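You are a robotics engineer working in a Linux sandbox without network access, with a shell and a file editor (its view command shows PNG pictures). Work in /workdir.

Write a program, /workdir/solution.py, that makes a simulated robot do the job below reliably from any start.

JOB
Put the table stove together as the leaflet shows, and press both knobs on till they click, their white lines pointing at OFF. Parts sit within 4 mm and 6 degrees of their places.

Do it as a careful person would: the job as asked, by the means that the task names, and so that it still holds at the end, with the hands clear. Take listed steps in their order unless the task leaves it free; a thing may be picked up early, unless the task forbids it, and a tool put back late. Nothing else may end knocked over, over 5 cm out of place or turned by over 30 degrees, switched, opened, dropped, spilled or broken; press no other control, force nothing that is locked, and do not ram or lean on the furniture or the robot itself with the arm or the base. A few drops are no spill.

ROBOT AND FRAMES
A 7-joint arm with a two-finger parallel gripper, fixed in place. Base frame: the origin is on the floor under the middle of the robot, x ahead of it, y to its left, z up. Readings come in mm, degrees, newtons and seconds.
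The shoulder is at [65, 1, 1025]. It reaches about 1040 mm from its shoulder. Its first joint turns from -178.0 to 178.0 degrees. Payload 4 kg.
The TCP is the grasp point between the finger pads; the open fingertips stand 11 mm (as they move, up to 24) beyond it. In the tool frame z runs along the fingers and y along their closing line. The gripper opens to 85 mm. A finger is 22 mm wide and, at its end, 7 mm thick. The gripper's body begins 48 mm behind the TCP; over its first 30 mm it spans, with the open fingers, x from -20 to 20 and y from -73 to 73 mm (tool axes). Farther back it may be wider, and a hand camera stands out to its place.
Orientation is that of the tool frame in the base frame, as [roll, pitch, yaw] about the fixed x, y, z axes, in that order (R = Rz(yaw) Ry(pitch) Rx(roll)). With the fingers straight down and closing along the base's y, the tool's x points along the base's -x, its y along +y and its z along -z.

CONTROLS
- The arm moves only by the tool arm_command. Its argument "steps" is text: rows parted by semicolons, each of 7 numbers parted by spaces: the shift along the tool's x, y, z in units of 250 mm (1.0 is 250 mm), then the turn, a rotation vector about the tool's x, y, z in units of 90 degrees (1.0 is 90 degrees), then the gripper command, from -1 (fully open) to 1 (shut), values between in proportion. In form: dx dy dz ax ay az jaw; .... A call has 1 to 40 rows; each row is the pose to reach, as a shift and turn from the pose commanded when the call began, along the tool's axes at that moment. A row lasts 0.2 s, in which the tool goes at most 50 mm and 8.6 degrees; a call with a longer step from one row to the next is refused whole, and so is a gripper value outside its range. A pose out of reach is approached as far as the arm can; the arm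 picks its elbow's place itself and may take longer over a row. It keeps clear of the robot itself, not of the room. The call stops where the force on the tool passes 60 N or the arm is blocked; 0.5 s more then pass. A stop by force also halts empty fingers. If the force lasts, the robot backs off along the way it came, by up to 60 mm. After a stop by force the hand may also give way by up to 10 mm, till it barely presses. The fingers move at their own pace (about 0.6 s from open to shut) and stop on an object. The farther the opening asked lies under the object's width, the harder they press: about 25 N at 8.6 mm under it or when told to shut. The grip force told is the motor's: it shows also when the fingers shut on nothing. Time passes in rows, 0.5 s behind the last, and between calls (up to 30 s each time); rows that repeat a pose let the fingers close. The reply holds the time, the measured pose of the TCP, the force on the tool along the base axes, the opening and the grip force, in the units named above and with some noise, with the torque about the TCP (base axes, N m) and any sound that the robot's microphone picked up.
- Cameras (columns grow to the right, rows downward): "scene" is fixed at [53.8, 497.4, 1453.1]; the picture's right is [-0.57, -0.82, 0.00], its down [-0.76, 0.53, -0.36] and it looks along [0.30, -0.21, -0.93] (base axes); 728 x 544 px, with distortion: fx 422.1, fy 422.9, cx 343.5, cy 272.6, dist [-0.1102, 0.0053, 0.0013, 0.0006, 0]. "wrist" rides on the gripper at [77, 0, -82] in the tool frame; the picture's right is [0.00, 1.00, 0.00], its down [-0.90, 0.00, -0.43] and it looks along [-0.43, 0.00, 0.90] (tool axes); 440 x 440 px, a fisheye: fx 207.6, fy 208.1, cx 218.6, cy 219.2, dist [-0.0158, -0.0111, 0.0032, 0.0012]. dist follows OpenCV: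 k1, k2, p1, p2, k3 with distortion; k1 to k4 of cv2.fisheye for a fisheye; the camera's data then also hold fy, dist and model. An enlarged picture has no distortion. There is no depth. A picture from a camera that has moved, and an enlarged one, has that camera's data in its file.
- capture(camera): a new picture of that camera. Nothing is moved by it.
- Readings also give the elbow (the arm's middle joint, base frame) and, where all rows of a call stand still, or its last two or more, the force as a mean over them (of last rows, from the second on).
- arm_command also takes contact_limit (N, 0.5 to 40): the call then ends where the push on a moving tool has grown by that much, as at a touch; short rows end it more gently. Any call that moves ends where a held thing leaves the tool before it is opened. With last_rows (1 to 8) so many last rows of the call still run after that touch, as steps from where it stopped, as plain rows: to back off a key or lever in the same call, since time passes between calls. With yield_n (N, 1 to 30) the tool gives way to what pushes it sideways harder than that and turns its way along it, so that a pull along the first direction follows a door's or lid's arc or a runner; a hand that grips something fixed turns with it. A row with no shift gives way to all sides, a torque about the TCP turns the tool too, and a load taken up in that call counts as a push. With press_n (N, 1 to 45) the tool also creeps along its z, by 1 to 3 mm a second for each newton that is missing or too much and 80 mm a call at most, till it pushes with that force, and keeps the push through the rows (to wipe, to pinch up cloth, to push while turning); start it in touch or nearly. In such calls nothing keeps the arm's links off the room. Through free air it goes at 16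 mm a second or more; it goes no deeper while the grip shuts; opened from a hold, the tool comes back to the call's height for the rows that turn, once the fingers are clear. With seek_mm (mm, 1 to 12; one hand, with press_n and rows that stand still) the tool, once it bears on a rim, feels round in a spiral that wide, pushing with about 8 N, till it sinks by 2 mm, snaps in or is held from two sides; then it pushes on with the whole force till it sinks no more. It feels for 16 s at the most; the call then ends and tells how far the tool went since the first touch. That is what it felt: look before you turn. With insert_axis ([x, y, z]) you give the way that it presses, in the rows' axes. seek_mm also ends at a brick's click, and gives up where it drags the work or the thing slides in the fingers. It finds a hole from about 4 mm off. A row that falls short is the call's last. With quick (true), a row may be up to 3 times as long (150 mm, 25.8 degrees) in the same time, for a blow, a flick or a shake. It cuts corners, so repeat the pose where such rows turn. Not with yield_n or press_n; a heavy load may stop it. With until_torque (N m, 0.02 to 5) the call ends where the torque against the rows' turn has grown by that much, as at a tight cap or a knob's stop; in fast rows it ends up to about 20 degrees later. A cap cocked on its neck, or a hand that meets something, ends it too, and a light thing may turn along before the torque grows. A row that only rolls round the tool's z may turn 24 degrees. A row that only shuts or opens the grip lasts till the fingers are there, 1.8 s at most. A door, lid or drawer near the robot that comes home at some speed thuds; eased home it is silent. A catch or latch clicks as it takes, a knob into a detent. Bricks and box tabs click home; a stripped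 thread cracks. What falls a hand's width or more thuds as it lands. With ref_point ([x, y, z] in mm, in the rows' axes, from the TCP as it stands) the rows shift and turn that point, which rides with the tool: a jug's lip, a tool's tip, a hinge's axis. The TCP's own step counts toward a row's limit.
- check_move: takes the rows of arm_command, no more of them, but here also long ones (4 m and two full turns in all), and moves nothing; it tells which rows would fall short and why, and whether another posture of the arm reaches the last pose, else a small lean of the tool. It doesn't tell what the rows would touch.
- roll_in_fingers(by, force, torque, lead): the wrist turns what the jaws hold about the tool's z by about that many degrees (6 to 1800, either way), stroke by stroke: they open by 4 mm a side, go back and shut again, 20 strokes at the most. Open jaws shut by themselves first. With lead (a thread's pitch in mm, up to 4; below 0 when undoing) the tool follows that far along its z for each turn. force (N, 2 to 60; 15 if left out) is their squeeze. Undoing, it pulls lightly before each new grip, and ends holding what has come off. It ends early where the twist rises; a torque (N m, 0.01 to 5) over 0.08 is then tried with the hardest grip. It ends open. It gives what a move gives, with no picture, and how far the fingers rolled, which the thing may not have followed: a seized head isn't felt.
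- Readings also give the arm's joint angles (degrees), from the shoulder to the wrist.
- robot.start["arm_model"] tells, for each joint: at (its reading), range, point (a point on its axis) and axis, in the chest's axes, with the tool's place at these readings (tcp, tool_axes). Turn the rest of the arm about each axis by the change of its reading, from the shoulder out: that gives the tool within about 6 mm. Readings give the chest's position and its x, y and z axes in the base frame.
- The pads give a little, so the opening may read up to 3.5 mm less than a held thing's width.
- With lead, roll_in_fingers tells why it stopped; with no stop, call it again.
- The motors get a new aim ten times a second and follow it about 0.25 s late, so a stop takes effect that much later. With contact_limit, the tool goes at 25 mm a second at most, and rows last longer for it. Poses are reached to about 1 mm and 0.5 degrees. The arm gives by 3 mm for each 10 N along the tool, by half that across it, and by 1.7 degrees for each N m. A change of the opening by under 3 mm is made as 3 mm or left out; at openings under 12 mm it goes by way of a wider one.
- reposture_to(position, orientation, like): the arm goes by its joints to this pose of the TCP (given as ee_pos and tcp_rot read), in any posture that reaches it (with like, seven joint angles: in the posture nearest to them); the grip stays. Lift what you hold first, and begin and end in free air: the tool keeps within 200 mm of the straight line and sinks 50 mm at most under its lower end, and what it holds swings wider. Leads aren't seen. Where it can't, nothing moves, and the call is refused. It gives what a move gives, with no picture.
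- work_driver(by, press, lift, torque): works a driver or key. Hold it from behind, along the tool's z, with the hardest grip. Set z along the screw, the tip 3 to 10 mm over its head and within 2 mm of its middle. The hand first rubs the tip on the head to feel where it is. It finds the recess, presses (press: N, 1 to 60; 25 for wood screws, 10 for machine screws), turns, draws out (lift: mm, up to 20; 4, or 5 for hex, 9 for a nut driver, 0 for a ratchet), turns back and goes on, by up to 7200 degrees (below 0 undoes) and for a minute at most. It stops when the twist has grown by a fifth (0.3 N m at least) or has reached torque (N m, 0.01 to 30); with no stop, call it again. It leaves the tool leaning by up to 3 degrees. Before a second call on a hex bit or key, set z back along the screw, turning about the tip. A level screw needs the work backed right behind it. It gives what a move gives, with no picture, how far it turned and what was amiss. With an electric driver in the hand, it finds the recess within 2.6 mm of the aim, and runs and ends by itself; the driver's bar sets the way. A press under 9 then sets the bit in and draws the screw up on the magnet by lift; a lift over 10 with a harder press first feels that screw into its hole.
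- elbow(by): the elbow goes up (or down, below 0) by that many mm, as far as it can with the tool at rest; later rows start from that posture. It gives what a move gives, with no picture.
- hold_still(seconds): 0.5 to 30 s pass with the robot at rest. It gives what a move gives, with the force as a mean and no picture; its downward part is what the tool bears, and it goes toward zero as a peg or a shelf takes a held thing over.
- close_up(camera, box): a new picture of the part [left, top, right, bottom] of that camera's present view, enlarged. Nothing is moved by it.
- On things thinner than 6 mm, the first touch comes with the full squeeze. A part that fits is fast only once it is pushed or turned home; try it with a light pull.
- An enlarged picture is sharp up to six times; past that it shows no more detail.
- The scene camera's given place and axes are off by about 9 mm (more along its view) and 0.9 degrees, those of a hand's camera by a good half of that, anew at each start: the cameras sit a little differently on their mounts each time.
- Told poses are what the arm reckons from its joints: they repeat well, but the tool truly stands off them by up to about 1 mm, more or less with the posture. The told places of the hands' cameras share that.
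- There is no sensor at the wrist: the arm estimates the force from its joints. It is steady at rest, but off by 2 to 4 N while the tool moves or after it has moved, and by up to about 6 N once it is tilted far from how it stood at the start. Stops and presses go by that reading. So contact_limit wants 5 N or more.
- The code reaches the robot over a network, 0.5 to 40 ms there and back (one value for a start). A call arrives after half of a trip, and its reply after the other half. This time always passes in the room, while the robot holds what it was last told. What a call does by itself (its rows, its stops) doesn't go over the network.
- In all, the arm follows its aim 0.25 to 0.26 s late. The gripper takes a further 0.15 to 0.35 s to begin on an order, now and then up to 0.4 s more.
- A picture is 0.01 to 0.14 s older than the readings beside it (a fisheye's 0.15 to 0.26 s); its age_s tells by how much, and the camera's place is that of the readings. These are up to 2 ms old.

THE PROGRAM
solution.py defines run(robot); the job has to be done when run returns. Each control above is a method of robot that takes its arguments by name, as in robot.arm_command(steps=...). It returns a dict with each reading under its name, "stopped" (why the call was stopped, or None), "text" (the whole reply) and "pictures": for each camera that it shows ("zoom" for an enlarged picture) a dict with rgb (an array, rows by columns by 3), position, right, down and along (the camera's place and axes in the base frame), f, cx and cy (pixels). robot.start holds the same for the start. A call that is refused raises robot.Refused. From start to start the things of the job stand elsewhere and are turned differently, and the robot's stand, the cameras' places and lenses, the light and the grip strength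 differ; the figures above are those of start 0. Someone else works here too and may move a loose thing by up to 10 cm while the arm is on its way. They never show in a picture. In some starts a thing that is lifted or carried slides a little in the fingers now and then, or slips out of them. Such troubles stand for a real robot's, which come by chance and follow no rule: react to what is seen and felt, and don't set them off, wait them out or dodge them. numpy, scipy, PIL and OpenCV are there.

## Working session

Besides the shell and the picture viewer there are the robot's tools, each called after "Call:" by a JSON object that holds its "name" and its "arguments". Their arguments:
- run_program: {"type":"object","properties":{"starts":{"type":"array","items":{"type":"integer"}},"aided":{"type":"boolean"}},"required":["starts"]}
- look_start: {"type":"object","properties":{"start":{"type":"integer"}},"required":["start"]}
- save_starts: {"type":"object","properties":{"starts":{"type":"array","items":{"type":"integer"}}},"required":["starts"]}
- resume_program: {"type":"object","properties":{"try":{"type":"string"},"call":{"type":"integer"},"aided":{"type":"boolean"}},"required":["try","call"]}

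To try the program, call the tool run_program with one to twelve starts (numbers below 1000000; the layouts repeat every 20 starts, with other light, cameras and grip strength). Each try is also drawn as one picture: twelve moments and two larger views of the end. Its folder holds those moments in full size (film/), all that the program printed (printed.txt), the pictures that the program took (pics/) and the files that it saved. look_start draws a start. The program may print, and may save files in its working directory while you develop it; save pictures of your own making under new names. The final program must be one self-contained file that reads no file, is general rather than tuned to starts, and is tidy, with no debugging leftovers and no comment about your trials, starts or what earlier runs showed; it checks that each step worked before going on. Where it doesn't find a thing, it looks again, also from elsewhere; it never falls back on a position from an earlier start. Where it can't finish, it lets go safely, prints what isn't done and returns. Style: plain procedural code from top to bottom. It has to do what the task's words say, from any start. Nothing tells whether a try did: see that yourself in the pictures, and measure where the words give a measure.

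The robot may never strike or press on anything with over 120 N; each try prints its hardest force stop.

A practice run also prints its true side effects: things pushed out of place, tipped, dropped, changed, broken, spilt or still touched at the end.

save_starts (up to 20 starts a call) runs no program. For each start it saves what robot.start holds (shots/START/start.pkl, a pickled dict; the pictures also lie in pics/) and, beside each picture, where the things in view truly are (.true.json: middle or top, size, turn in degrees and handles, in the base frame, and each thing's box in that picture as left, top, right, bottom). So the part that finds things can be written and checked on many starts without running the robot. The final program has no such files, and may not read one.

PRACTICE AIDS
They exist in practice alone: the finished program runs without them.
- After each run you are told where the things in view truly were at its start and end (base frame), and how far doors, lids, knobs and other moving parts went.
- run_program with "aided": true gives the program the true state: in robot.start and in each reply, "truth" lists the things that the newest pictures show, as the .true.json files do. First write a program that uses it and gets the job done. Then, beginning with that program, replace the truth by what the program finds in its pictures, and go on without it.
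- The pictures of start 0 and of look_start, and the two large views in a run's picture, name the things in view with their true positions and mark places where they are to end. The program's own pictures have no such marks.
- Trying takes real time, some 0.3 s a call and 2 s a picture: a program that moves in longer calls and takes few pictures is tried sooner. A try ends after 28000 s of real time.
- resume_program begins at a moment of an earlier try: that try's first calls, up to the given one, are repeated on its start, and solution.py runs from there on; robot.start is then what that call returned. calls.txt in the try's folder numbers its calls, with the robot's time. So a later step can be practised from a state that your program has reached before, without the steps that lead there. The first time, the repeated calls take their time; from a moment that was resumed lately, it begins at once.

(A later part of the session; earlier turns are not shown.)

```bash
cd /workdir && cat src/f_fallen.py src/e_job.py
```

```text
# ---------------------------------------------------------------- standing up a part that has fallen over

def lowest(kind, R):
    """How far a solid with these axes reaches below its middle."""
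    return -(np.vstack(SOLIDS[kind]["pieces"]) @ R[2]).min()


def rests(kind, at):
    """The poses in which a fallen part can lie on a point."""
    turned = [spin(yaw) @ turn([0, tilt, 0]) for tilt in SOLIDS[kind]["rests"]
              for yaw in (range(0, 360, 15) if tilt < 180 or kind == "knob" else [0])]
    return [(at + UP * lowest(kind, R), R) for R in turned]


def fit_lying(views, kind, at):
    """The pose of a part that lies near a point, as the last of some views shows it, and the least share of its
    outline found in any of them."""
    model, shifts = SOLIDS[kind], grid(12, 1.5)
    lying = max(rests(kind, at), key=lambda pose: sum(scan(view, model, pose, shifts, 1.5).max() for view in views))
    fits = []
    for view in views:
        p, R = best_of(view, model, [lying], shifts, 1.5)
        pose = best_of(view, model, [(p, spin(a) @ R) for a in range(-9, 10, 3)], grid(2.1, 0.7), 0.7)
        fits.append(refine(view, model, pose, (3, 3, 1, 4, 4, 6)))
    agreed = np.linalg.norm(fits[0][0][0] - fits[-1][0][0]) < 6
    return fits[-1][0], agreed * min(quality for _, quality in fits)


def stands_at(view, at):
    """Whether a view shows one of the small parts standing upright near a point."""
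    return any(fit_standing(view, kind, (at, np.eye(3)), 10, free=False)[1] > 0.8 for kind in SOLIDS)


def find_fallen(robot, kind):
    """The pose of a part that lies fallen over under the camera, made sure of from two sides, or None."""
    view, model, shifts, guesses = look(robot), SOLIDS[kind], grid(25, 2.5), []
    for tile in tiles(view, 0.7 * (view["position"][2] - table_height())):
        for ground in [tile] + [tile + UP * STOVE_HEIGHT] * over_stove(tile):
            p, R = best_of(view, model, rests(kind, ground), shifts, 2.5)
            p, R = best_of(view, model, [(p, R)], grid(2, 1), 1)
            if may_lie_at(p):
                score = scan(view, model, (p, R), np.zeros((1, 3)), 1)[0]
                guesses.append({"kind": kind, "pose": (p - UP * lowest(kind, R), R), "score": score})
    places = [guess["pose"][0] for guess in distinct(guesses)[:5]]
    left = state["dropped"][kind]
    if np.linalg.norm((left - view["position"])[:2]) < 100:
        places.insert(0, np.array([*left[:2], table_height() + STOVE_HEIGHT * over_stove(left)]))
    first_views = [look(robot, at + UP * 15, model["width"] / 2 + 22) for at in places]
    for at, first in zip(places, first_views):
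        if fit_lying([first], kind, at)[1] > 0.7:
            sides = [viewpoint(at, 200, state["away"] + twist, 20) for twist in (0, -60, 60)]
            travel(robot, *min(sides, key=lambda side: awkwardness(*side, hand_points(85), posts(), 0)))
            second = look(robot, at + UP * 15, model["width"] / 2 + 22)
            pose, quality = fit_lying([first, second], kind, at)
            if quality > 0.75 and not (stands_at(first, at) and stands_at(second, at)):
                return pose
    return None


def grip_lying(kind, pose, heading, lean):
    """The hand's pose to hold a lying part by its middle, or as near to it as the ground allows."""
    axes = hand_axes(heading, lean)
    tips = pose[0] + axes[:, 2] * 7
    tips[2] = max(tips[2], pose[0][2] - lowest(kind, pose[1]) + 2 + 11 * abs(np.sin(np.radians(lean))))
    return tips - axes[:, 2] * tip_length(SOLIDS[kind]["width"]), axes


def plan_turn(kind, pose):
    """A grip on a lying part, and a pose between the burners to leave it in, as near to upright as one stroke gets."""
    model, (p, R) = SOLIDS[kind], pose
    obstacles, points = posts(), hand_points(model["width"] + OPENING)
    spots, puts = [beside_stove(0, away, 0) for away in range(-75, 76, 15)], []
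    for lean in range(-22, 67, 11):
        grips = [grip_lying(kind, (spot + UP * lowest(kind, R), R), outward(spot), lean) for spot in spots]
        costs = [awkwardness(*grip, points, obstacles, 0) + abs(i - 5) / 2 for i, grip in enumerate(grips)]
        puts.append((min(costs), spots[np.argmin(costs)], grips[np.argmin(costs)][1]))
    plans = []
    for heading in angle_of(R[:, 1]) - 90 + np.arange(0, 360, 15 if R[2, 2] < -0.95 and kind != "knob" else 180):
        for lean in range(-33, 23, 11):
            grip = grip_lying(kind, pose, heading, lean)
            taking = awkwardness(*grip, points, obstacles, ((p - state["stove"][0]) @ unit(state["away"])) + 60)
            for putting, spot, axes in puts:
                turned = axes @ grip[1].T @ R
                tilt = tilt_of(turned)
                steady = tilt < 0.4 * min(model["rests"]) or min(abs(tilt - other) for other in model["rests"]) < 7
                cost = taking + putting + tilt + (0 if steady else 1000)
                plans.append((cost, grip, (spot + UP * lowest(kind, turned), turned)))
    return min(plans, key=lambda plan: plan[0])[1:]


def turn_up(robot, kind, pose):
    """Lay a fallen part on the stove, turned towards upright. Returns where it was left."""
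    state["loose"] = [thing for thing in state["loose"] if apart(thing, {"kind": kind, "pose": pose})]
    width, ((p, axes), goal) = SOLIDS[kind]["width"], plan_turn(kind, pose)
    set_gap(robot, width + OPENING, wait=False)
    if not travel(robot, p + UP * (width + 30), axes):
        return pose[0]
    if not (move(robot, p, axes, step=5, contact_limit=8) or settle(robot, p, axes, 0.6)):
        set_gap(robot, 0)
        set_held(pose)
        z = posts()[:, 2].max() + width / 2 + 25
        way = [hand_pose_for((np.array([*place[:2], z]), R)) for place, R in (pose, goal)]
        if abs(state["gap"] - width) < 4 and not (move(robot, *way[0], step=25) or move(robot, *way[1], step=25)):
            pose = goal
        if abs(state["gap"] - width) < 4:
            move(robot, state["p"] - UP * (held_pose()[0][2] - pose[0][2] + 3), step=4, contact_limit=6)
        pose, state["held"] = held_pose(), None
        set_gap(robot, width + OPENING)
        robot.hold_still(seconds=2)
    move(robot, state["p"] + UP * (width + 30), step=15)
    set_gap(robot, 85, wait=False)
    return pose[0]


def stand_up(robot, kind, count):
    """If a part lies fallen over under the camera, turn it stroke by stroke until it is seen standing."""
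    for _ in range(6):
        pose = None if len(known(kind)) >= count else find_fallen(robot, kind)
        if pose is None:
            break
        state["dropped"][kind] = turn_up(robot, kind, pose)
        look_down(robot, state["dropped"][kind] - unit(state["away"]) * 50, 0, kind)


# ---------------------------------------------------------------- choosing a grip

def posts(but=None):
    """Upright cylinders (x, y, top, radius) that enclose the parts and what stands out of the stove."""
    rows = [[*on_stove(at, z)[0], radius] for at, z, radius in STOVE_POSTS]
    parts = [(thing["kind"], thing["pose"]) for thing in state["loose"] if thing is not but]
    for kind, (p, R) in parts + [(kind, seat_of(kind, at)) for kind, at in state["placed"]]:
        radius, height = SIZES[kind]
        if kind == "support":
            rows += [[*(p + R @ unit(a) * r + UP * height), 13] for a in (0, 90, 180, 270) for r in (53, 78)]
            radius, height = 80, 6
        rows.append([*(p + UP * height), radius])
    return np.array(rows)


def hand_points(gap):
    """Points on the outside of the fingers, the gripper, the wrist and the camera, in tool axes."""
    tip, half = tip_length(gap), gap / 2
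    slices = [(-11, 11, half + 7, tip), (-11, 11, half + 11, tip - 12), (-11, 11, half + 16, tip - 25),
              (-19, 19, half + 32, tip - 40), (-20, 20, half + 32, -55), (-40, 40, 40, -78), (-50, 45, 50, -105),
              (-50, 45, 50, -130), (-45, 45, 45, -160), (-48, 48, 48, -210), (-55, 55, 55, -310), (50, 98, 22, -64)]
    return np.array([(x, y, z) for x0, x1, w, z in slices for x in (x0, (x0 + x1) / 2, x1) for y in (-w, 0, w)])


def crowding(points, obstacles, bounds):
    """By how much points come closer than is comfortable to obstacles, the stove or the edge of the known space."""
    def distance(out):
        return np.linalg.norm(np.maximum(out, 0), axis=-1) + np.minimum(out.max(-1), 0)

    aside = np.linalg.norm(points[:, None, :2] - obstacles[:, :2], axis=2) - obstacles[:, 3]
    to_things = distance(np.stack([aside, points[:, None, 2] - obstacles[:, 2]], -1)).min()
    local = (points - state["stove"][0]) @ spin(state["away"] - 90)
    to_stove = distance(np.column_stack([abs(local[:, :2]) - STOVE_HALF, local[:, 2]])).min()
    beyond = max(0, bounds[0] - local[:, 0].min(), local[:, 0].max() - bounds[1], local[:, 1].max() - bounds[2])
    return max(0, 12 - to_things) ** 2 / 4 + max(0, 14 - to_stove) ** 2 / 4 + beyond / 2


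def awkwardness(p, axes, points, obstacles, behind):
    """What speaks against a pose that the hand comes down to. It may go as far as `behind` the stove's middle."""
    twist = abs(wrap(heading_of(axes) - outward(p)))
    bounds = (*state["bounds"][:2], max(state["bounds"][2], behind))
    return (10 * (out_of_reach(p, axes) + out_of_reach(p + UP * 70, axes)) + 0.04 * twist + max(0, twist - 160)
            + crowding(p + points @ axes.T, obstacles, bounds))


def grip_pose(kind, base, heading, lean):
    """The hand's pose when it holds a part whose base is here. A support is held by the arm nearest the wrist."""
    width, tips = GRIPS[kind]
    axes = hand_axes(heading, lean)
    if kind == "support":
        return base - unit(heading) * 54 + UP * 59 - axes[:, 2] * (tip_length(width) - 11), axes
    return base + UP * (tips + 11 * abs(np.sin(np.radians(lean)))) - axes[:, 2] * tip_length(width), axes


def standoff(kind, heading):
    """From a seat to where its part is held so that the camera sees the seat past it."""
    return -unit(heading) * (0 if kind == "support" else SIZES[kind][0] + 38)


def plan_grip(thing, seat):
    """The heading and lean to take a part with, and the heading to set it down with."""
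    kind, (base, R) = thing["kind"], thing["pose"]
    obstacles = posts(but=thing)
    points = hand_points(GRIPS[kind][0] + OPENING)
    spots = [((other["pose"][0] - state["stove"][0]) @ spin(state["away"] - 90), SIZES[other["kind"]][0])
             for other in state["loose"] + [thing]]
    state["bounds"] = (min(state["bounds"][0], *(p[0] - r for p, r in spots)),
                       max(state["bounds"][1], *(p[0] + r for p, r in spots)), state["bounds"][2])

    def cost(base, heading, lean, behind):
        p, axes = grip_pose(kind, base, heading, lean)
        eye = {"position": p + axes @ state["camera at"] + UP * 20}
        hidden = behind_stove(eye, base + SIZES[kind][0] * np.array([unit(a) for a in range(0, 360, 45)])).mean()
        return awkwardness(p, axes, points, obstacles, behind) + 12 * hidden

    def take_cost(heading, lean):
        barred = sum(abs(wrap(heading - other, 180)) < 25 for other in state["barred"])
        return cost(base, heading, lean, spots[-1][0][1] + spots[-1][1] + 30) + 40 * barred

    def put_cost(heading, lean):
        aiming = grip_pose(kind, seat[0] + standoff(kind, heading) + UP * 70, heading, lean)
        return cost(seat[0], heading, lean, 0) + 10 * out_of_reach(*aiming)

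    yaw, seat_yaw = angle_of(R[:, 0]), angle_of(seat[1][:, 0])
    if kind == "knob":
        choices = [([yaw + a], [seat_yaw + a]) for a in (0, 180)]
    elif kind == "support":
        choices = [(yaw + np.arange(0, 360, 90), seat_yaw + np.arange(0, 360, 90))]
    else:
        choices = [(state["away"] + np.arange(-165, 166, 15), outward(seat[0]) + np.array([0, -30, 30]))]
    plans = []
    for lean in range(-12, 46, 3):
        for takes, sets in choices:
            taking = min((take_cost(heading, lean), heading) for heading in takes)
            putting = min((put_cost(heading, lean), heading) for heading in sets)
            plans.append((taking[0] + putting[0] + abs(lean), taking[1], lean, putting[1]))
    return min(plans)[1:]


# ---------------------------------------------------------------- taking a part

def held_pose():
    return state["p"] + state["R"] @ state["held"][0], state["R"] @ state["held"][1]


def set_held(pose):
    state["held"] = (pose[0] - state["p"]) @ state["R"], state["R"].T @ pose[1]


def hand_pose_for(pose):
    """Where the hand must be for the part that it holds to have this pose."""
    axes = pose[1] @ state["held"][1].T
    return pose[0] - axes @ state["held"][0], axes


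def holds(kind):
    """Whether the opening of the fingers fits the part."""
    return GRIPS[kind][0] - min(4, GRIPS[kind][0] / 2) < state["gap"] < GRIPS[kind][0] + 4


def check_hold(robot, kind):
    """See how the part lies in the fingers, where it may have slid or swung. False if it is not there."""
    rest(robot)
    if not holds(kind):
        return False
    pose, quality = fit_in_hand(look_at(robot, kind, held_pose(), 10), kind, held_pose())
    if quality > 0.5:
        set_held(pose)
    return True


def let_go(robot, kind):
    """Open the fingers, which is safe only with the part standing, and draw the hand up."""
    if not holds(kind):
        state["dropped"][kind] = state["p"]
    set_gap(robot, GRIPS[kind][0] + OPENING)
    move(robot, state["p"] + UP * 65, step=20)
    set_gap(robot, min(85, GRIPS[kind][0] + 40), wait=False)
    state["held"] = None


def approach(robot, thing, seat):
    """Bring the open fingers over a part and measure it. Returns the part, as it now lies, and the plan to grip it."""
    kind = thing["kind"]
    heading, lean, _ = plan_grip(thing, seat)
    set_gap(robot, min(85, GRIPS[kind][0] + 40), wait=False)
    for _ in range(3):
        p, axes = grip_pose(kind, thing["pose"][0], heading, lean)
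        if np.linalg.norm((p - state["p"])[:2]) < 25 and abs(wrap(heading - heading_of(state["R"]))) < 20:
            move(robot, p + UP * 75, axes)
            rest(robot)
        else:
            travel(robot, p + UP * 75, axes)
        look_around(robot)
        pose, quality = measure(robot, kind, thing["pose"], 12, free=kind != "knob")
        seen = {"kind": kind, "pose": pose, "score": quality}
        if quality < 0.58:
            state["loose"] = [other for other in state["loose"] if other["kind"] != kind or apart(other, thing)]
            return None, None
        thing = seen
        state["loose"] = [other for other in state["loose"] if apart(other, thing)] + [thing]
        plan = plan_grip(thing, seat)
        if abs(wrap(plan[0] - heading)) < 16 and abs(plan[1] - lean) < 7:
            return thing, plan
        heading, lean, _ = plan
    return None, None


def take(robot, thing, plan):
    """Look once more from just above the part, grip it and lift it. True if it is in the hand."""
    kind, (heading, lean, _) = thing["kind"], plan
    width, tips = GRIPS[kind]
    above = UP * (SIZES[kind][1] - tips + 9)
    p, axes = grip_pose(kind, thing["pose"][0], heading, lean)
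    set_gap(robot, width + OPENING, wait=False)
    stopped = move(robot, p + above + UP * 20, axes, step=15) or move(robot, p + above, axes, step=10, contact_limit=10)
    rest(robot)
    pose, quality = measure(robot, kind, thing["pose"], 4, turns=(-2, 0, 2), free=kind != "knob")
    state["loose"] = [other for other in state["loose"] if other is not thing]
    if not stopped and quality > 0.55:
        if kind in ("support", "knob"):
            heading += wrap(angle_of(pose[1][:, 0]) - heading, 90)
        p, axes = grip_pose(kind, pose[0], heading, lean)
        settle(robot, p + above, axes)
        move(robot, p, axes, step=3, contact_limit=8)
        stopped = state["p"][2] > p[2] + 2.5
    if stopped:
        state["barred"].append(heading)
    if stopped or quality <= 0.55:
        move(robot, state["p"] + UP * 60, step=20)
        return False
    settle(robot, p, axes, 0.6)
    set_gap(robot, 0)
    set_held((pose[0] - axes[:, 1] * ((pose[0] - state["p"]) @ axes[:, 1]), pose[1]))
    if holds(kind) and not move(robot, state["p"] + UP * 20, step=4, contact_limit=15) and check_hold(robot, kind):
        return True
    put_back(robot, kind)
    return False


def put_back(robot, kind):
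    """Lower whatever the fingers still hold until it stands, and let go."""
    rest(robot)
    if holds(kind):
        move(robot, state["p"] - UP * (held_pose()[0][2] - table_height() + 2), step=3, contact_limit=7)
    let_go(robot, kind)


# ---------------------------------------------------------------- setting a part in its place

def carry(robot, kind, goal):
    """Carry the part, upright and just high enough, to above a pose. Returns why it stopped, or None."""
    p, R = held_pose()
    obstacles = posts()
    path = np.linspace(p[:2], goal[0][:2], 40)
    gaps = np.linalg.norm(path[:, None] - obstacles[:, :2], axis=2).min(0) - obstacles[:, 3] - SIZES[kind][0]
    aside, above = (120, 26) if kind == "support" else (25, 16)
    z = max(state["stove"][0][2] + 14, *obstacles[gaps < aside, 2], goal[0][2]) + above
    return (move(robot, *hand_pose_for((np.array([*p[:2], z]), level(R))), step=20)
            or move(robot, *hand_pose_for((np.array([*goal[0][:2], z]), goal[1])), step=30))


def aim(robot, kind, at, seat, heading):
    """Carry the part up to its seat and measure what it goes on. Returns the seat as seen, or None."""
    mark, z = GOES_ON[kind]
    mark = f"{'large' if at == LARGE_BURNER else 'small'} tube" if mark == "tube" else mark
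    R = level(held_pose()[1])
    R = spin(heading - heading_of(state["R"])) @ R
    if kind in ("support", "knob"):
        R = spin(wrap(angle_of(seat[1][:, 0]) - angle_of(R[:, 0]), 90)) @ R
    for further in (0, 25):
        stopped = carry(robot, kind, (seat[0] + standoff(kind, heading) - unit(heading) * further, R))
        if stopped or not check_hold(robot, kind):
            return None
        (p, _), quality = measure(robot, mark, on_stove(at, z), 6 + further, free=False)
        if quality > 0.6:
            centring = np.clip((on_stove(at, z)[0] - p) / 2, -0.5, 0.5) * (mark in GRIPS)
            return p + centring + UP * (SEATS[kind][0] - z), R
    return None


def lower(robot, kind, seat):
    """Set the part down on its seat until it touches. Returns how far above the seat it came to a stop."""
    hover = seat[0] + UP * (SEATS[kind][1] + 4), seat[1]
    p, axes = hand_pose_for(hover)
    over = np.array([*p[:2], max(p[2], state["p"][2])])
    if move(robot, over, axes, step=20) or move(robot, p, axes, step=8, contact_limit=10) or settle(robot, p, axes):
        return None
    for _ in range(2):
        move(robot, p - UP * (SEATS[kind][1] + 9), axes, step=1.5, contact_limit=6)
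        if not holds(kind):
            return None
        if held_pose()[0][2] - seat[0][2] < SEATED:
            break
    return held_pose()[0][2] - seat[0][2]


def feel_for_seat(robot):
    """Let the part feel its way from a rim into its seat, and leave the hand resting lightly."""
    down = [float(v) for v in -UP @ state["R"]]
    if not send(robot, [(state["p"], state["R"])] * 3, press_n=10, seek_mm=3, insert_axis=down)["stopped"]:
        move(robot, state["p"] - UP * 12, step=1.5, contact_limit=5)


def press_home(robot):
    """Push straight down, harder and harder, and take back what the arm has given. True if the part has clicked,
    or else withstands a light pull."""
    top, pushed, stopped = state["p"][2], 0, None
    while not (state["clicked"] or stopped or pushed >= 40 or state["force"][2] > 42):
        stopped = send(robot, [(state["p"] - UP * 2, state["R"])] * 3)["stopped"]
        pushed += 2
    if not stopped:
        send(robot, [(state["p"] + UP * max(0, pushed - (top - state["p"][2]) - 1), state["R"])] * 3)
    if not state["clicked"]:
        top = state["p"][2]
        move(robot, state["p"] + UP * 15, step=1.5, contact_limit=6)
        state["clicked"] = holds("knob") and state["p"][2] < top + 2
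    return state["clicked"]


def set_in_place(robot, kind, at, seat, heading):
    """Bring the held part to its seat and push it home. True if it got there."""
    for _ in range(3):
        goal = aim(robot, kind, at, seat, heading)
        if goal is None:
            return False
        R = level(held_pose()[1])
        goal = goal[0], spin(wrap(angle_of(goal[1][:, 0]) - angle_of(R[:, 0]))) @ R
        height = lower(robot, kind, goal)
        on_rim = height is not None and height > SEATED
        if on_rim and check_hold(robot, kind) and held_pose()[0][2] - goal[0][2] > SEATED:
            feel_for_seat(robot)
        if not holds(kind):
            return False
        if held_pose()[0][2] - goal[0][2] < SEATED and (kind != "knob" or press_home(robot)):
            return True
        move(robot, state["p"] + UP * (SEATS[kind][1] + 6), step=5)
    return False


def sits(kind, pose, seat):
    """Whether a part with this pose is in its place, with a margin for what the camera may be off."""
    off = pose[0] - seat[0]
    yaw = wrap(angle_of(pose[1][:, 0]) - angle_of(seat[1][:, 0]), {"support": 90, "knob": 360}.get(kind, 1))
    centred = np.linalg.norm(off[:2]) < (2.8 if kind == "support" else 3.6)
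    return centred and abs(off[2]) < 3.5 and tilt_of(pose[1]) < 4 and abs(yaw) < 5


def inspect(robot, kind, seat):
    """Measure the part at a seat, from other sides if it seems amiss or has fallen before.
    Returns whether it sits, and the part as seen, or None if it is not there."""
    radius, height = SIZES[kind]
    thing = None
    for twist in (60, -60, 0) if kind in state["dropped"] else (None, 0, 50):
        if twist is None:
            rest(robot)
        else:
            face(robot, seat[0] + UP * height / 2, 190 + radius / 2, outward(seat[0]) + twist, 15)
        pose, quality = measure(robot, kind, seat, 8, turns=None if "head" in kind else (-6, -3, 0, 3, 6))
        if quality > 0.55:
            thing = {"kind": kind, "pose": pose, "score": quality}
            if sits(kind, pose, seat):
                return True, thing
    return False, thing


# ---------------------------------------------------------------- the job

def fit_part(robot, kind, at, count):
    """Put one of the `count` loose parts of a kind in its place. True once it is seen to sit there."""
    last = misplaced = None
    state.update(clicked=False, barred=[])
    for _ in range(9):
        seat = seat_of(kind, at)
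        choice = [misplaced] if misplaced else seek_part(robot, kind, count, last)
        if not choice:
            return False
        thing = min(choice, key=lambda thing: np.linalg.norm(thing["pose"][0] - seat[0]))
        last = thing["pose"][0]
        thing, plan = approach(robot, thing, seat)
        misplaced = None
        if thing is None:
            continue
        if take(robot, thing, plan):
            source = thing["pose"][0], level(held_pose()[1])
            if not set_in_place(robot, kind, at, seat, plan[2]) and holds(kind):
                carry(robot, kind, source)
                put_back(robot, kind)
                check_stove(robot)
            else:
                last = held_pose()[0]
                let_go(robot, kind)
        if np.linalg.norm((last - seat[0])[:2]) < 60:
            seated, misplaced = inspect(robot, kind, seat)
            if not seated and check_stove(robot):
                seated, misplaced = inspect(robot, kind, seat_of(kind, at))
            if seated and (kind != "knob" or state["clicked"]):
                return True
    return False


def begin(robot):
    """Set up what is known at the start."""
    state["clicked"] = False      # whether a click has been heard in the present step
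    note(robot.start)
    lens = robot.start["pictures"]["wrist"]
    chest = np.array(robot.start["chest position"])
    first, second = robot.start["arm_model"]["point"][:2]
    state.update({
        "shoulder": chest + [first[0], first[1], second[2]],
        "jaw": -1.0,              # the gripper command
        "lens": lens,             # the hand camera, with its told place and axes in the tool frame
        "camera at": (lens["position"] - state["p"]) @ state["R"],
        "camera axes": state["R"].T @ np.column_stack([lens["right"], lens["down"], lens["along"]]),
        "mount": np.zeros(6),     # by how much it truly is shifted and turned from there
        "held": None,             # the pose of the part in the hand, in the tool frame
        "loose": [],              # the parts seen lying about
        "placed": [],             # the steps that are done
        "barred": [],             # the headings from which the hand met something on its way to the present part
        "dropped": {},            # for each kind, where one has slipped out or was laid down after that
        "bounds": (-STOVE_HALF[0] - 60, STOVE_HALF[0] + 60, STOVE_HALF[1] + 45),    # free space: left, right, behind
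    })


def assemble(robot):
    """Find the stove and the parts, do the steps in their order, and take the hand away."""
    if not (find_stove(robot) and calibrate(robot)):
        print("The stove was not found.")
        return
    for right, away, twist in SURVEY:
        look_down(robot, beside_stove(right, away, 0), twist)
    for i, (kind, at) in enumerate(STEPS):
        if not fit_part(robot, kind, at, [other for other, _ in STEPS[i:]].count(kind)):
            break
        state["placed"].append((kind, at))
    face(robot, beside_stove(0, -60, 0), 300, state["away"], 25)


def run(robot):
    begin(robot)
    try:
        assemble(robot)
    except robot.Refused as refusal:
        print("The robot refused a call:", refusal)
        if state["held"]:
            put_back(robot, STEPS[len(state["placed"])][0])
    left = STEPS[len(state["placed"]):]
    if left:
        print("Not done:", ", ".join(kind for kind, _ in left))
    else:
        print("The stove is put together, with both knobs at OFF.")
```

```bash
cd /workdir && cat runs/028_start131/log.txt | cut -c1-220; cat src/z_dev.py; cat dv.py
```

```text
[2 p0] move_by_joints ([ 287.5  461.1 1051.3]) -> None [69.5, 25.5, 0.9, 73.3, 8.8, 77.6, -70.1]
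[6 p3] see_stove () -> True [536.4 408.1 808. ]y-44.9t0.0
 [44 p21] > regain_posture 
  [46 p21] move_by_joints ([ 451.1  325.4 1016.6]) -> None [24.9, 23.2, -20.7, 85.4, 8.6, 62.8, -1.0]
 [46 p21] regain_posture  -> None 
[46 p21] calibrate () -> True [537.3 411.  810.3]y-44.7t0.0 [-4.73, -1.59, -1.91, -0.18, 0.43, -0.11]
[49 p22] look_around  -> None support[312, 843]0.69 large cup[127, 539]0.59
[52 p23] look_around  -> None support[312, 843]0.69 large head[244, 421]0.77 tray[48, 649]0.60 large cup[126, 538]0.67 cap[224, 328]0.68 knob[316, 371]0.65
[55 p24] look_around  -> None support[312, 843]0.69 tray[48, 649]0.60 small head[549, 133]0.74 large head[248, 415]0.70 knob[401, 244]0.73 cap[226, 326]0.74 knob[315, 371]0.71 large cup[126, 538]0.67
[58 p25] look_around  -> None support[312, 843]0.69 tray[694, -61]0.68 small head[553, 130]0.80 tray[48, 649]0.60 large head[248, 415]0.70 knob[401, 244]0.73 cap[226, 326]0.74 knob[315, 371]0.71 large cup[126, 538]0.67 s
[61 p26] look_around  -> None support[881, 160]0.72 support[312, 843]0.69 tray[694, -61]0.68 small head[553, 130]0.80 tray[48, 649]0.60 large head[248, 415]0.70 knob[401, 244]0.73 cap[226, 326]0.74 knob[315, 371]0.71 lar
[61 p26] > fit_part (tray (-135.00 29.70) 2)
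 [61 p26] plan_grip  -> (60.33 0 52.66) 
 [65 p27] look_around  -> None support[881, 160]0.72 support[312, 843]0.69 tray[694, -61]0.68 small head[553, 130]0.80 tray[47, 649]0.62 large head[248, 415]0.70 knob[401, 244]0.73 cap[226, 326]0.74 knob[315, 371]0.71 la
 [66 p28] measure (tray [ 48.4 648.9 740.3]y0.0t0.0 12) -> ([ 46.  648.  740.1]y-0.0t0.2 0.88) 
 [66 p28] plan_grip  -> (60.33 0 52.66) 
  [70 p29] measure (tray [ 46.  648.  740.1]y-0.0t0.2 4) -> ([ 46.  647.9 739.9]y2.0t0.1 0.93) 
  [79 p30] check_hold  -> True [-0.3 -0.6 25.1] tilt [ 0.1  0.1 -0. ] q 0.93 gap 48.0
 [79 p30] take  -> True 
  [83 p31] check_hold  -> True [-0.3 -0.8 25.1] tilt [ 0.1  0.3 -0. ] q 0.91 gap 48.0
  [84 p32] measure (large tube [462.2 527.1 810.3]y-44.7t0.0 6) -> ([461.9 527.2 810. ]y-44.7t0.0 1.00) 
  [90 p32] lower  -> 0.10 [462.2 527.9 810.1] F[1.1 0.9 1.8]
 [90 p32] set_in_place  -> True 
  [94 p33] measure (tray [462.2 527.1 810.3]y-44.7t0.0 8) -> ([462.1 526.9 810. ]y-41.7t0.2 0.95) 
 [94 p33] inspect  -> (True <tray [462.1 526.9 810. ]y-41.7t0.2 s0.95>) 
[94 p33] fit_part  -> True 
[94 p33] > fit_part (tray (135.00 29.70) 1)
 [94 p33] plan_grip  -> (30.33 0 29.58) 
 [99 p34] look_around  -> None support[881, 160]0.72 support[312, 843]0.69 small head[553, 130]0.80 tray[696, -62]0.64 large head[248, 415]0.70 knob[401, 244]0.73 cap[226, 326]0.74 knob[315, 371]0.71 large cup[126, 538]0
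 [100 p35] measure (tray [694.1 -61.3 740.3]y0.0t0.0 12) -> ([694.3 -63.  739.8]y-0.0t0.1 0.94) 
 [100 p35] plan_grip  -> (30.33 0 29.58) 
  [104 p36] measure (tray [694.3 -63.  739.8]y-0.0t0.1 4) -> ([693.9 -63.  740.1]y2.0t0.1 0.90) 
  [112 p37] check_hold  -> True [ 0.  -0.7 24.5] tilt [-0.1  0.1  0. ] q 0.87 gap 48.0
 [112 p37] take  -> True 
  [114 p37] STOP stopped in row 5: the held thing left the tool; the commanded pose is now the measured one  [648.   57.1 865.1] [-1.7 -0.4  0.5] 37.4
 [114 p37] set_in_place  -> False 
  [120 p39] measure (tray [676.2   5.7 740.3]y0.0t0.0 3) -> ([679.8   6.2 740.2]y0.0t0.0 0.29) 
 [120 p39] look_around  -> None support[881, 160]0.72 support[312, 843]0.69 small head[553, 131]0.79 large head[248, 415]0.70 knob[401, 244]0.73 cap[226, 326]0.74 knob[315, 371]0.71 large cup[126, 538]0.67 small cup[629,
  [124 p41] measure (tray [676.8   5.1 740.3]y0.0t0.0 3) -> ([680.1   6.3 740.2]y0.0t0.0 0.28) 
  [125 p42] measure (tray [679.8 278.1 810.3]y0.0t0.0 3) -> ([679.3 276.7 810.3]y0.0t0.0 0.33) 
 [125 p42] look_around  -> None support[881, 160]0.72 support[312, 843]0.69 small head[553, 130]0.79 large head[248, 415]0.70 knob[401, 244]0.73 cap[226, 326]0.74 knob[315, 371]0.71 large cup[126, 538]0.67 small cup[628,
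  [129 p44] measure (tray [308.8 836.7 740.3]y0.0t0.0 3) -> ([309.3 837.5 740.3]y0.0t0.0 0.33) 
 [129 p44] look_around  -> None support[881, 160]0.72 support[311, 842]0.68 small head[553, 130]0.79 large head[248, 415]0.70 knob[401, 244]0.73 cap[226, 326]0.74 knob[315, 371]0.71 large cup[127, 539]0.61 small cup[628,
 [132 p45] look_around  -> None support[881, 160]0.72 support[311, 842]0.68 large head[245, 421]0.78 small head[553, 130]0.79 knob[401, 244]0.73 large cup[126, 538]0.68 cap[225, 327]0.67 knob[317, 373]0.65 small cup[628,
 [135 p46] look_around  -> None support[881, 160]0.72 support[311, 842]0.68 small head[549, 134]0.77 large head[248, 415]0.72 knob[402, 244]0.74 knob[318, 373]0.72 large cup[126, 538]0.68 cap[225, 326]0.70 small cup[628,
  [139 p48] measure (tray [674.9   3.6 740.3]y0.0t0.0 3) -> ([677.7   0.3 740.3]y0.0t0.0 0.30) 
 [139 p48] look_around  -> None support[881, 160]0.72 support[311, 842]0.68 small head[553, 130]0.80 large head[248, 415]0.72 knob[402, 244]0.74 knob[318, 373]0.72 large cup[126, 538]0.68 cap[225, 326]0.70 small cup[628,
  [143 p50] measure (tray [878.1 160.9 740.3]y0.0t0.0 3) -> ([877.1 160.8 740.3]y0.0t0.0 0.31) 
 [143 p50] look_around  -> None support[880, 161]0.74 support[311, 842]0.68 small head[553, 130]0.80 large head[248, 415]0.72 knob[402, 244]0.74 knob[318, 373]0.72 large cup[126, 538]0.68 cap[225, 326]0.70 small cup[628,
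 [146 p51] look_around  -> None support[880, 161]0.74 support[311, 842]0.68 small head[553, 130]0.80 large head[248, 415]0.72 knob[318, 373]0.72 large cup[126, 538]0.68 cap[225, 326]0.70 knob[401, 244]0.63 small cup[628,
 [149 p52] look_around  -> None support[880, 161]0.74 support[311, 842]0.68 cap[225, 326]0.83 knob[401, 245]0.81 small head[553, 130]0.80 large head[245, 418]0.76 knob[317, 372]0.77 large cup[126, 539]0.67 small cup[628,
  [153 p54] measure (tray [680.8   4.4 740.3]y0.0t0.0 3) -> ([677.9   2.7 740.3]y0.0t0.0 0.31) 
 [153 p54] look_around  -> None support[880, 161]0.74 support[311, 842]0.68 cap[225, 326]0.83 large head[245, 418]0.76 small head[552, 131]0.78 knob[317, 372]0.77 large cup[126, 539]0.67 knob[402, 244]0.70 small cup[628,
 [153 p54] > regain_posture 
  [155 p54] move_by_joints ([ 451.1  325.4 1016.6]) -> None [47.2, 21.7, 11.8, 86.0, -6.4, 63.0, 11.2]
 [155 p54] regain_posture  -> None 
  [159 p56] measure (tray [472.9 513.3 810.3]y0.0t0.0 3) -> ([469.9 515.2 810.3]y0.0t0.0 0.25) 
 [159 p56] look_around  -> None support[880, 161]0.74 support[311, 842]0.68 small head[548, 133]0.78 knob[400, 244]0.75 large head[247, 415]0.71 large cup[126, 539]0.67 knob[315, 371]0.70 cap[223, 325]0.66 small cup[628,
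 [163 p57] look_around  -> None support[880, 161]0.74 support[311, 842]0.68 large head[247, 420]0.77 small head[548, 133]0.78 knob[400, 244]0.75 large cup[127, 537]0.67 cap[226, 326]0.68 knob[317, 371]0.64 small cup[628,
  [167 p59] measure (tray [677.1   2.4 740.3]y0.0t0.0 3) -> ([675.    0.5 740.3]y0.0t0.0 0.31) 
 [167 p59] look_around  -> None support[880, 161]0.74 support[311, 842]0.68 small head[552, 130]0.80 large head[247, 420]0.77 knob[400, 244]0.75 large cup[127, 537]0.67 cap[226, 326]0.68 knob[317, 371]0.64 small cup[628,
  [171 p61] measure (tray [312.6 837.6 740.3]y0.0t0.0 3) -> ([313.1 837.2 740.2]y0.0t0.0 0.30) 
 [171 p61] look_around  -> None support[880, 161]0.74 support[312, 843]0.70 small head[552, 130]0.80 large head[247, 420]0.77 knob[400, 244]0.75 large cup[127, 537]0.67 cap[226, 326]0.68 knob[317, 371]0.64 small cup[628,
 [174 p62] look_around  -> None support[880, 161]0.74 support[312, 843]0.70 small head[552, 130]0.80 large head[247, 420]0.77 knob[400, 244]0.75 large cup[127, 537]0.67 cap[226, 326]0.68 knob[317, 371]0.64 small cup[628,
[174 p62] fit_part  -> False 
[174 p62] > regain_posture 
 [175 p62] SHORT [839.9 238.8 980.3] [838.9 238.9 945.4] [2.1, 79.9, -62.6, 1.1, 19.6, 84.1, 70.5] t of reach, approached as far as the arm can: row 1 (row 1: joint 4 at its end (1 is at the shoulder); short by 12.0 mm a
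 [176 p62] move_by_joints ([ 451.1  325.4 1016.6]) -> None [46.5, 21.6, 11.1, 85.9, -6.3, 63.1, 11.2]
[176 p62] regain_posture  -> None 
[178 p62] END 248.8 cpu 36


# ---- dev logging
import builtins, pickle, time, traceback
np.set_printoptions(precision=1, suppress=True, linewidth=200)
_L = open("log.txt", "a"); _D = [0]; _N = [0]; _T = [0.0]; _C = [0]
def _log(*a): builtins.print(" " * _D[0] + f"[{_C[0]} p{_N[0]}]", *a, file=_L, flush=True)
def _f(v):
    if isinstance(v, dict) and "kind" in v: return f"<{v['kind']} {_f(v['pose'])} s{v['score']:.2f}>"
    if isinstance(v, tuple) and len(v) == 2 and getattr(v[1], "shape", 0) == (3, 3):
        return f"{v[0]}y{angle_of(v[1][:, 0]):.1f}t{np.degrees(np.arccos(np.clip(v[1][2, 2], -1, 1))):.1f}"
    if isinstance(v, (tuple, list)): return "(" + " ".join(_f(x) for x in v) + ")"
    if isinstance(v, (float, np.floating)): return f"{v:.2f}"
    if isinstance(v, str): return v[:160]
    return str(v)
def _wrap(name, show=lambda a, k: _f([x for x in a[1:] if getattr(x, "shape", 0) != (3, 3)]), extra=lambda: "", enter=False):
    fn = globals()[name]
    def w(*a, **k):
        if enter: _log(">", name, show(a, k))
        _D[0] += 1
        try: r = fn(*a, **k)
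        finally: _D[0] -= 1
        _log(name, "" if enter else show(a, k), "->", _f(r), extra()); return r
    globals()[name] = w
_hv = hand_view
def hand_view(picture):
    v = _hv(picture); _N[0] += 1
    pickle.dump({"told": {k: x for k, x in picture.items() if k != "rgb"}, "state": {k: x for k, x in state.items() if k != "lens"}}, open(f"v{_N[0]:03d}.pkl", "wb"))
    cv2.imwrite(f"v{_N[0]:03d}.jpg", picture["rgb"][..., ::-1], [cv2.IMWRITE_JPEG_QUALITY, 96])
    return v
_rf = fit_in_hand
def fit_in_hand(*a):
    r = _rf(*a); state["q"] = r[1]; return r
_send = send
def send(robot, poses, **o):
    r = _send(robot, poses, **o)
    if (r["stopped"] and "contact_limit" not in o) or "heard" in r["text"] or "press_n" in o: _log("STOP" if r["stopped"] else "text", (r["stopped"] or "")[:200], r["text"].partition("heard")[2][:60], state["p"], state["force"], state["gap"])
    if not r['stopped'] and np.linalg.norm(state["p"] - poses[-1][0]) > 6 and not state["clicked"] and 'press_n' not in o: _log('SHORT', poses[-1][0], state['p'], r['joint angles'], r['text'].partition('elbow')[2][25:200].replace(chr(10), ' '))
    builtins.print(_C[0], r['joint angles'], state['p'], file=open('joints.txt', 'a'))
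    return r
_none = lambda a, k: ""
_wrap("fit_part", enter=True)
_wrap("see_stove", extra=lambda: _f(state["stove"]))
_wrap("calibrate", extra=lambda: f"{_f(state['stove'])} {np.round(state['mount'], 2).tolist()}")
_wrap("look_around", _none, lambda: " ".join(f"{t['kind']}{t['pose'][0][:2].round().astype(int).tolist()}{t['score']:.2f}" for t in state["loose"]))
_wrap("measure", lambda a, k: _f(a[1:4]))
_wrap("plan_grip", _none)
_wrap("check_hold", _none, lambda: f"{state['held'][0]} tilt {np.degrees(np.cross(UP, held_pose()[1][:, 2]) @ state['R'])} q {state.get('q', 0):.2f} gap {state['gap']}")
_wrap("move_by_joints", extra=lambda: str(state["joints"]))
_wrap("check_stove", extra=lambda: _f(state["stove"]))
for _n in ("take", "set_in_place", "inspect", "put_back"): _wrap(_n, _none)
_wrap("lower", _none, lambda: f"{held_pose()[0]} F{state['force']}")
_wrap("fit_lying", lambda a, k: _f(a[1:3]), lambda: "")
_wrap("stands_at", _none); _wrap("regain_posture", _none, enter=True); _wrap("find_fallen"); _wrap("turn_up", _none, lambda: str(state["joints"]))
_wrap("plan_turn", _none)
for _n in ("feel_for_seat", "press_home"): _wrap(_n, _none, lambda: f"{held_pose()[0]} F{state['force']}")
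class _R:
    def __init__(s, r): s.r = r; s.start = r.start; s.Refused = r.Refused
    def __getattr__(s, n):
        def f(**k):
            _C[0] += 1; r = getattr(s.r, n)(**k); _T[0] = r.get("t", _T[0]); return r
        return f
_run = run
def run(robot):
    t0 = time.process_time()
    try: _run(_R(robot))
    except Exception: _log(traceback.format_exc()); print(traceback.format_exc()[-600:])
    _log("END", _T[0], "cpu", round(time.process_time() - t0))
import pickle,glob,os,sys
exec(''.join(open('/workdir/src/'+f).read() for f in ['a_motion.py','b_shapes.py','c_vision.py','d_look.py','f_fallen.py','e_job.py']))
np.set_printoptions(precision=2,suppress=True,linewidth=170)
from mont import mont
def load(run,n):
    q=pickle.load(open(f'{run}/v{n:03d}.pkl','rb')); state.update(q['state']); t=q['told']; t['rgb']=cv2.imread(f'{run}/v{n:03d}.jpg')[...,::-1].copy(); return hand_view(t)
def draw(v,model,pose,z=1,im=None):
    if im is None: im=cv2.resize(v['rgb'][...,::-1],None,fx=z,fy=z,interpolation=cv2.INTER_CUBIC)
    local,uv,ac,found,sc=match(v,model,pose,0.6)
    for u,f in zip(project(v,pose[0]+local@pose[1].T),found): cv2.circle(im,tuple(int(round(((a+.5)*z-.5)*16)) for a in u),16,(0,255,0) if f else (0,0,255),-1,cv2.LINE_AA,4)
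    return im
if __name__=='__main__':
    fs=[]
    for a in sys.argv[2:]:
        if '_' in a: run='runs/'+a
        else: fs.append(f'{run}/v{int(a):03d}.jpg')
    mont(fs,'v/m.png',int(sys.argv[1]),440)
```

View /workdir/runs/028_start131/film.png

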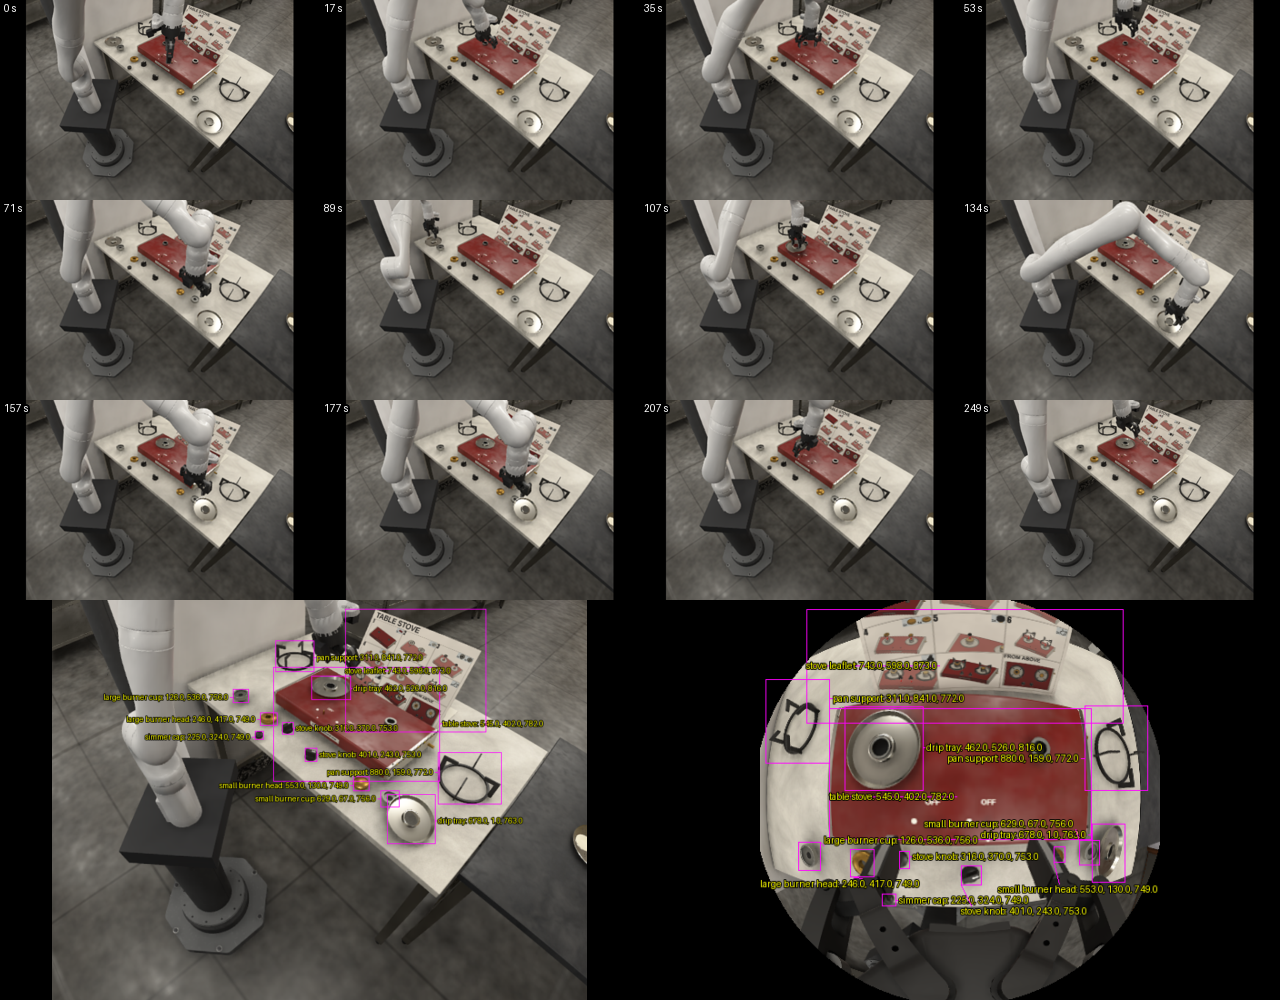

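```bash
cd /workdir && python3 dv.py 3 028_start131 38 39 41 47 48 54 && grep -n "" runs/028_start131/calls.txt | sed -n 110,122p | cut -c1-200; cat v/resume.py; cat build.sh
```

```text
110:110 141.3 s arm_command
111:111 142.3 s hold_still
112:112 142.3 s close_up
113:113 144.1 s arm_command
114:114 145.5 s arm_command
115:115 147.4 s arm_command
116:116 148.9 s arm_command
117:117 150.6 s arm_command
118:118 151.6 s hold_still
119:119 151.6 s capture
120:120 153.4 s close_up
121:121 154.2 s arm_command
122:122 155.2 s hold_still
# dev: go on from a saved state
def begin(robot):
    state.update(pickle.load(open(_PKL, "rb"))["state"]); state.update(held=None, dropped={STEPS[len(state["placed"])][0]})
    r = robot.capture(camera="wrist"); state["lens"] = r["pictures"]["wrist"]; rest(robot); set_gap(robot, 85)
def assemble(robot):
    n = len(state["placed"])
    seek_part(robot, STEPS[n][0], np.array(_LAST))
    for i, (kind, at) in list(enumerate(STEPS))[n:n + 1]:
        if not fit_part(robot, kind, at, 1): break
        state["placed"].append((kind, at))
#!/bin/bash
cd /workdir; cat src/a_motion.py src/b_shapes.py src/c_vision.py src/d_look.py src/f_fallen.py src/e_job.py > solution.py
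[ "$1" = final ] || cat src/z_dev.py $2 >> solution.py
python3 -m py_compile solution.py && wc -l solution.py
```

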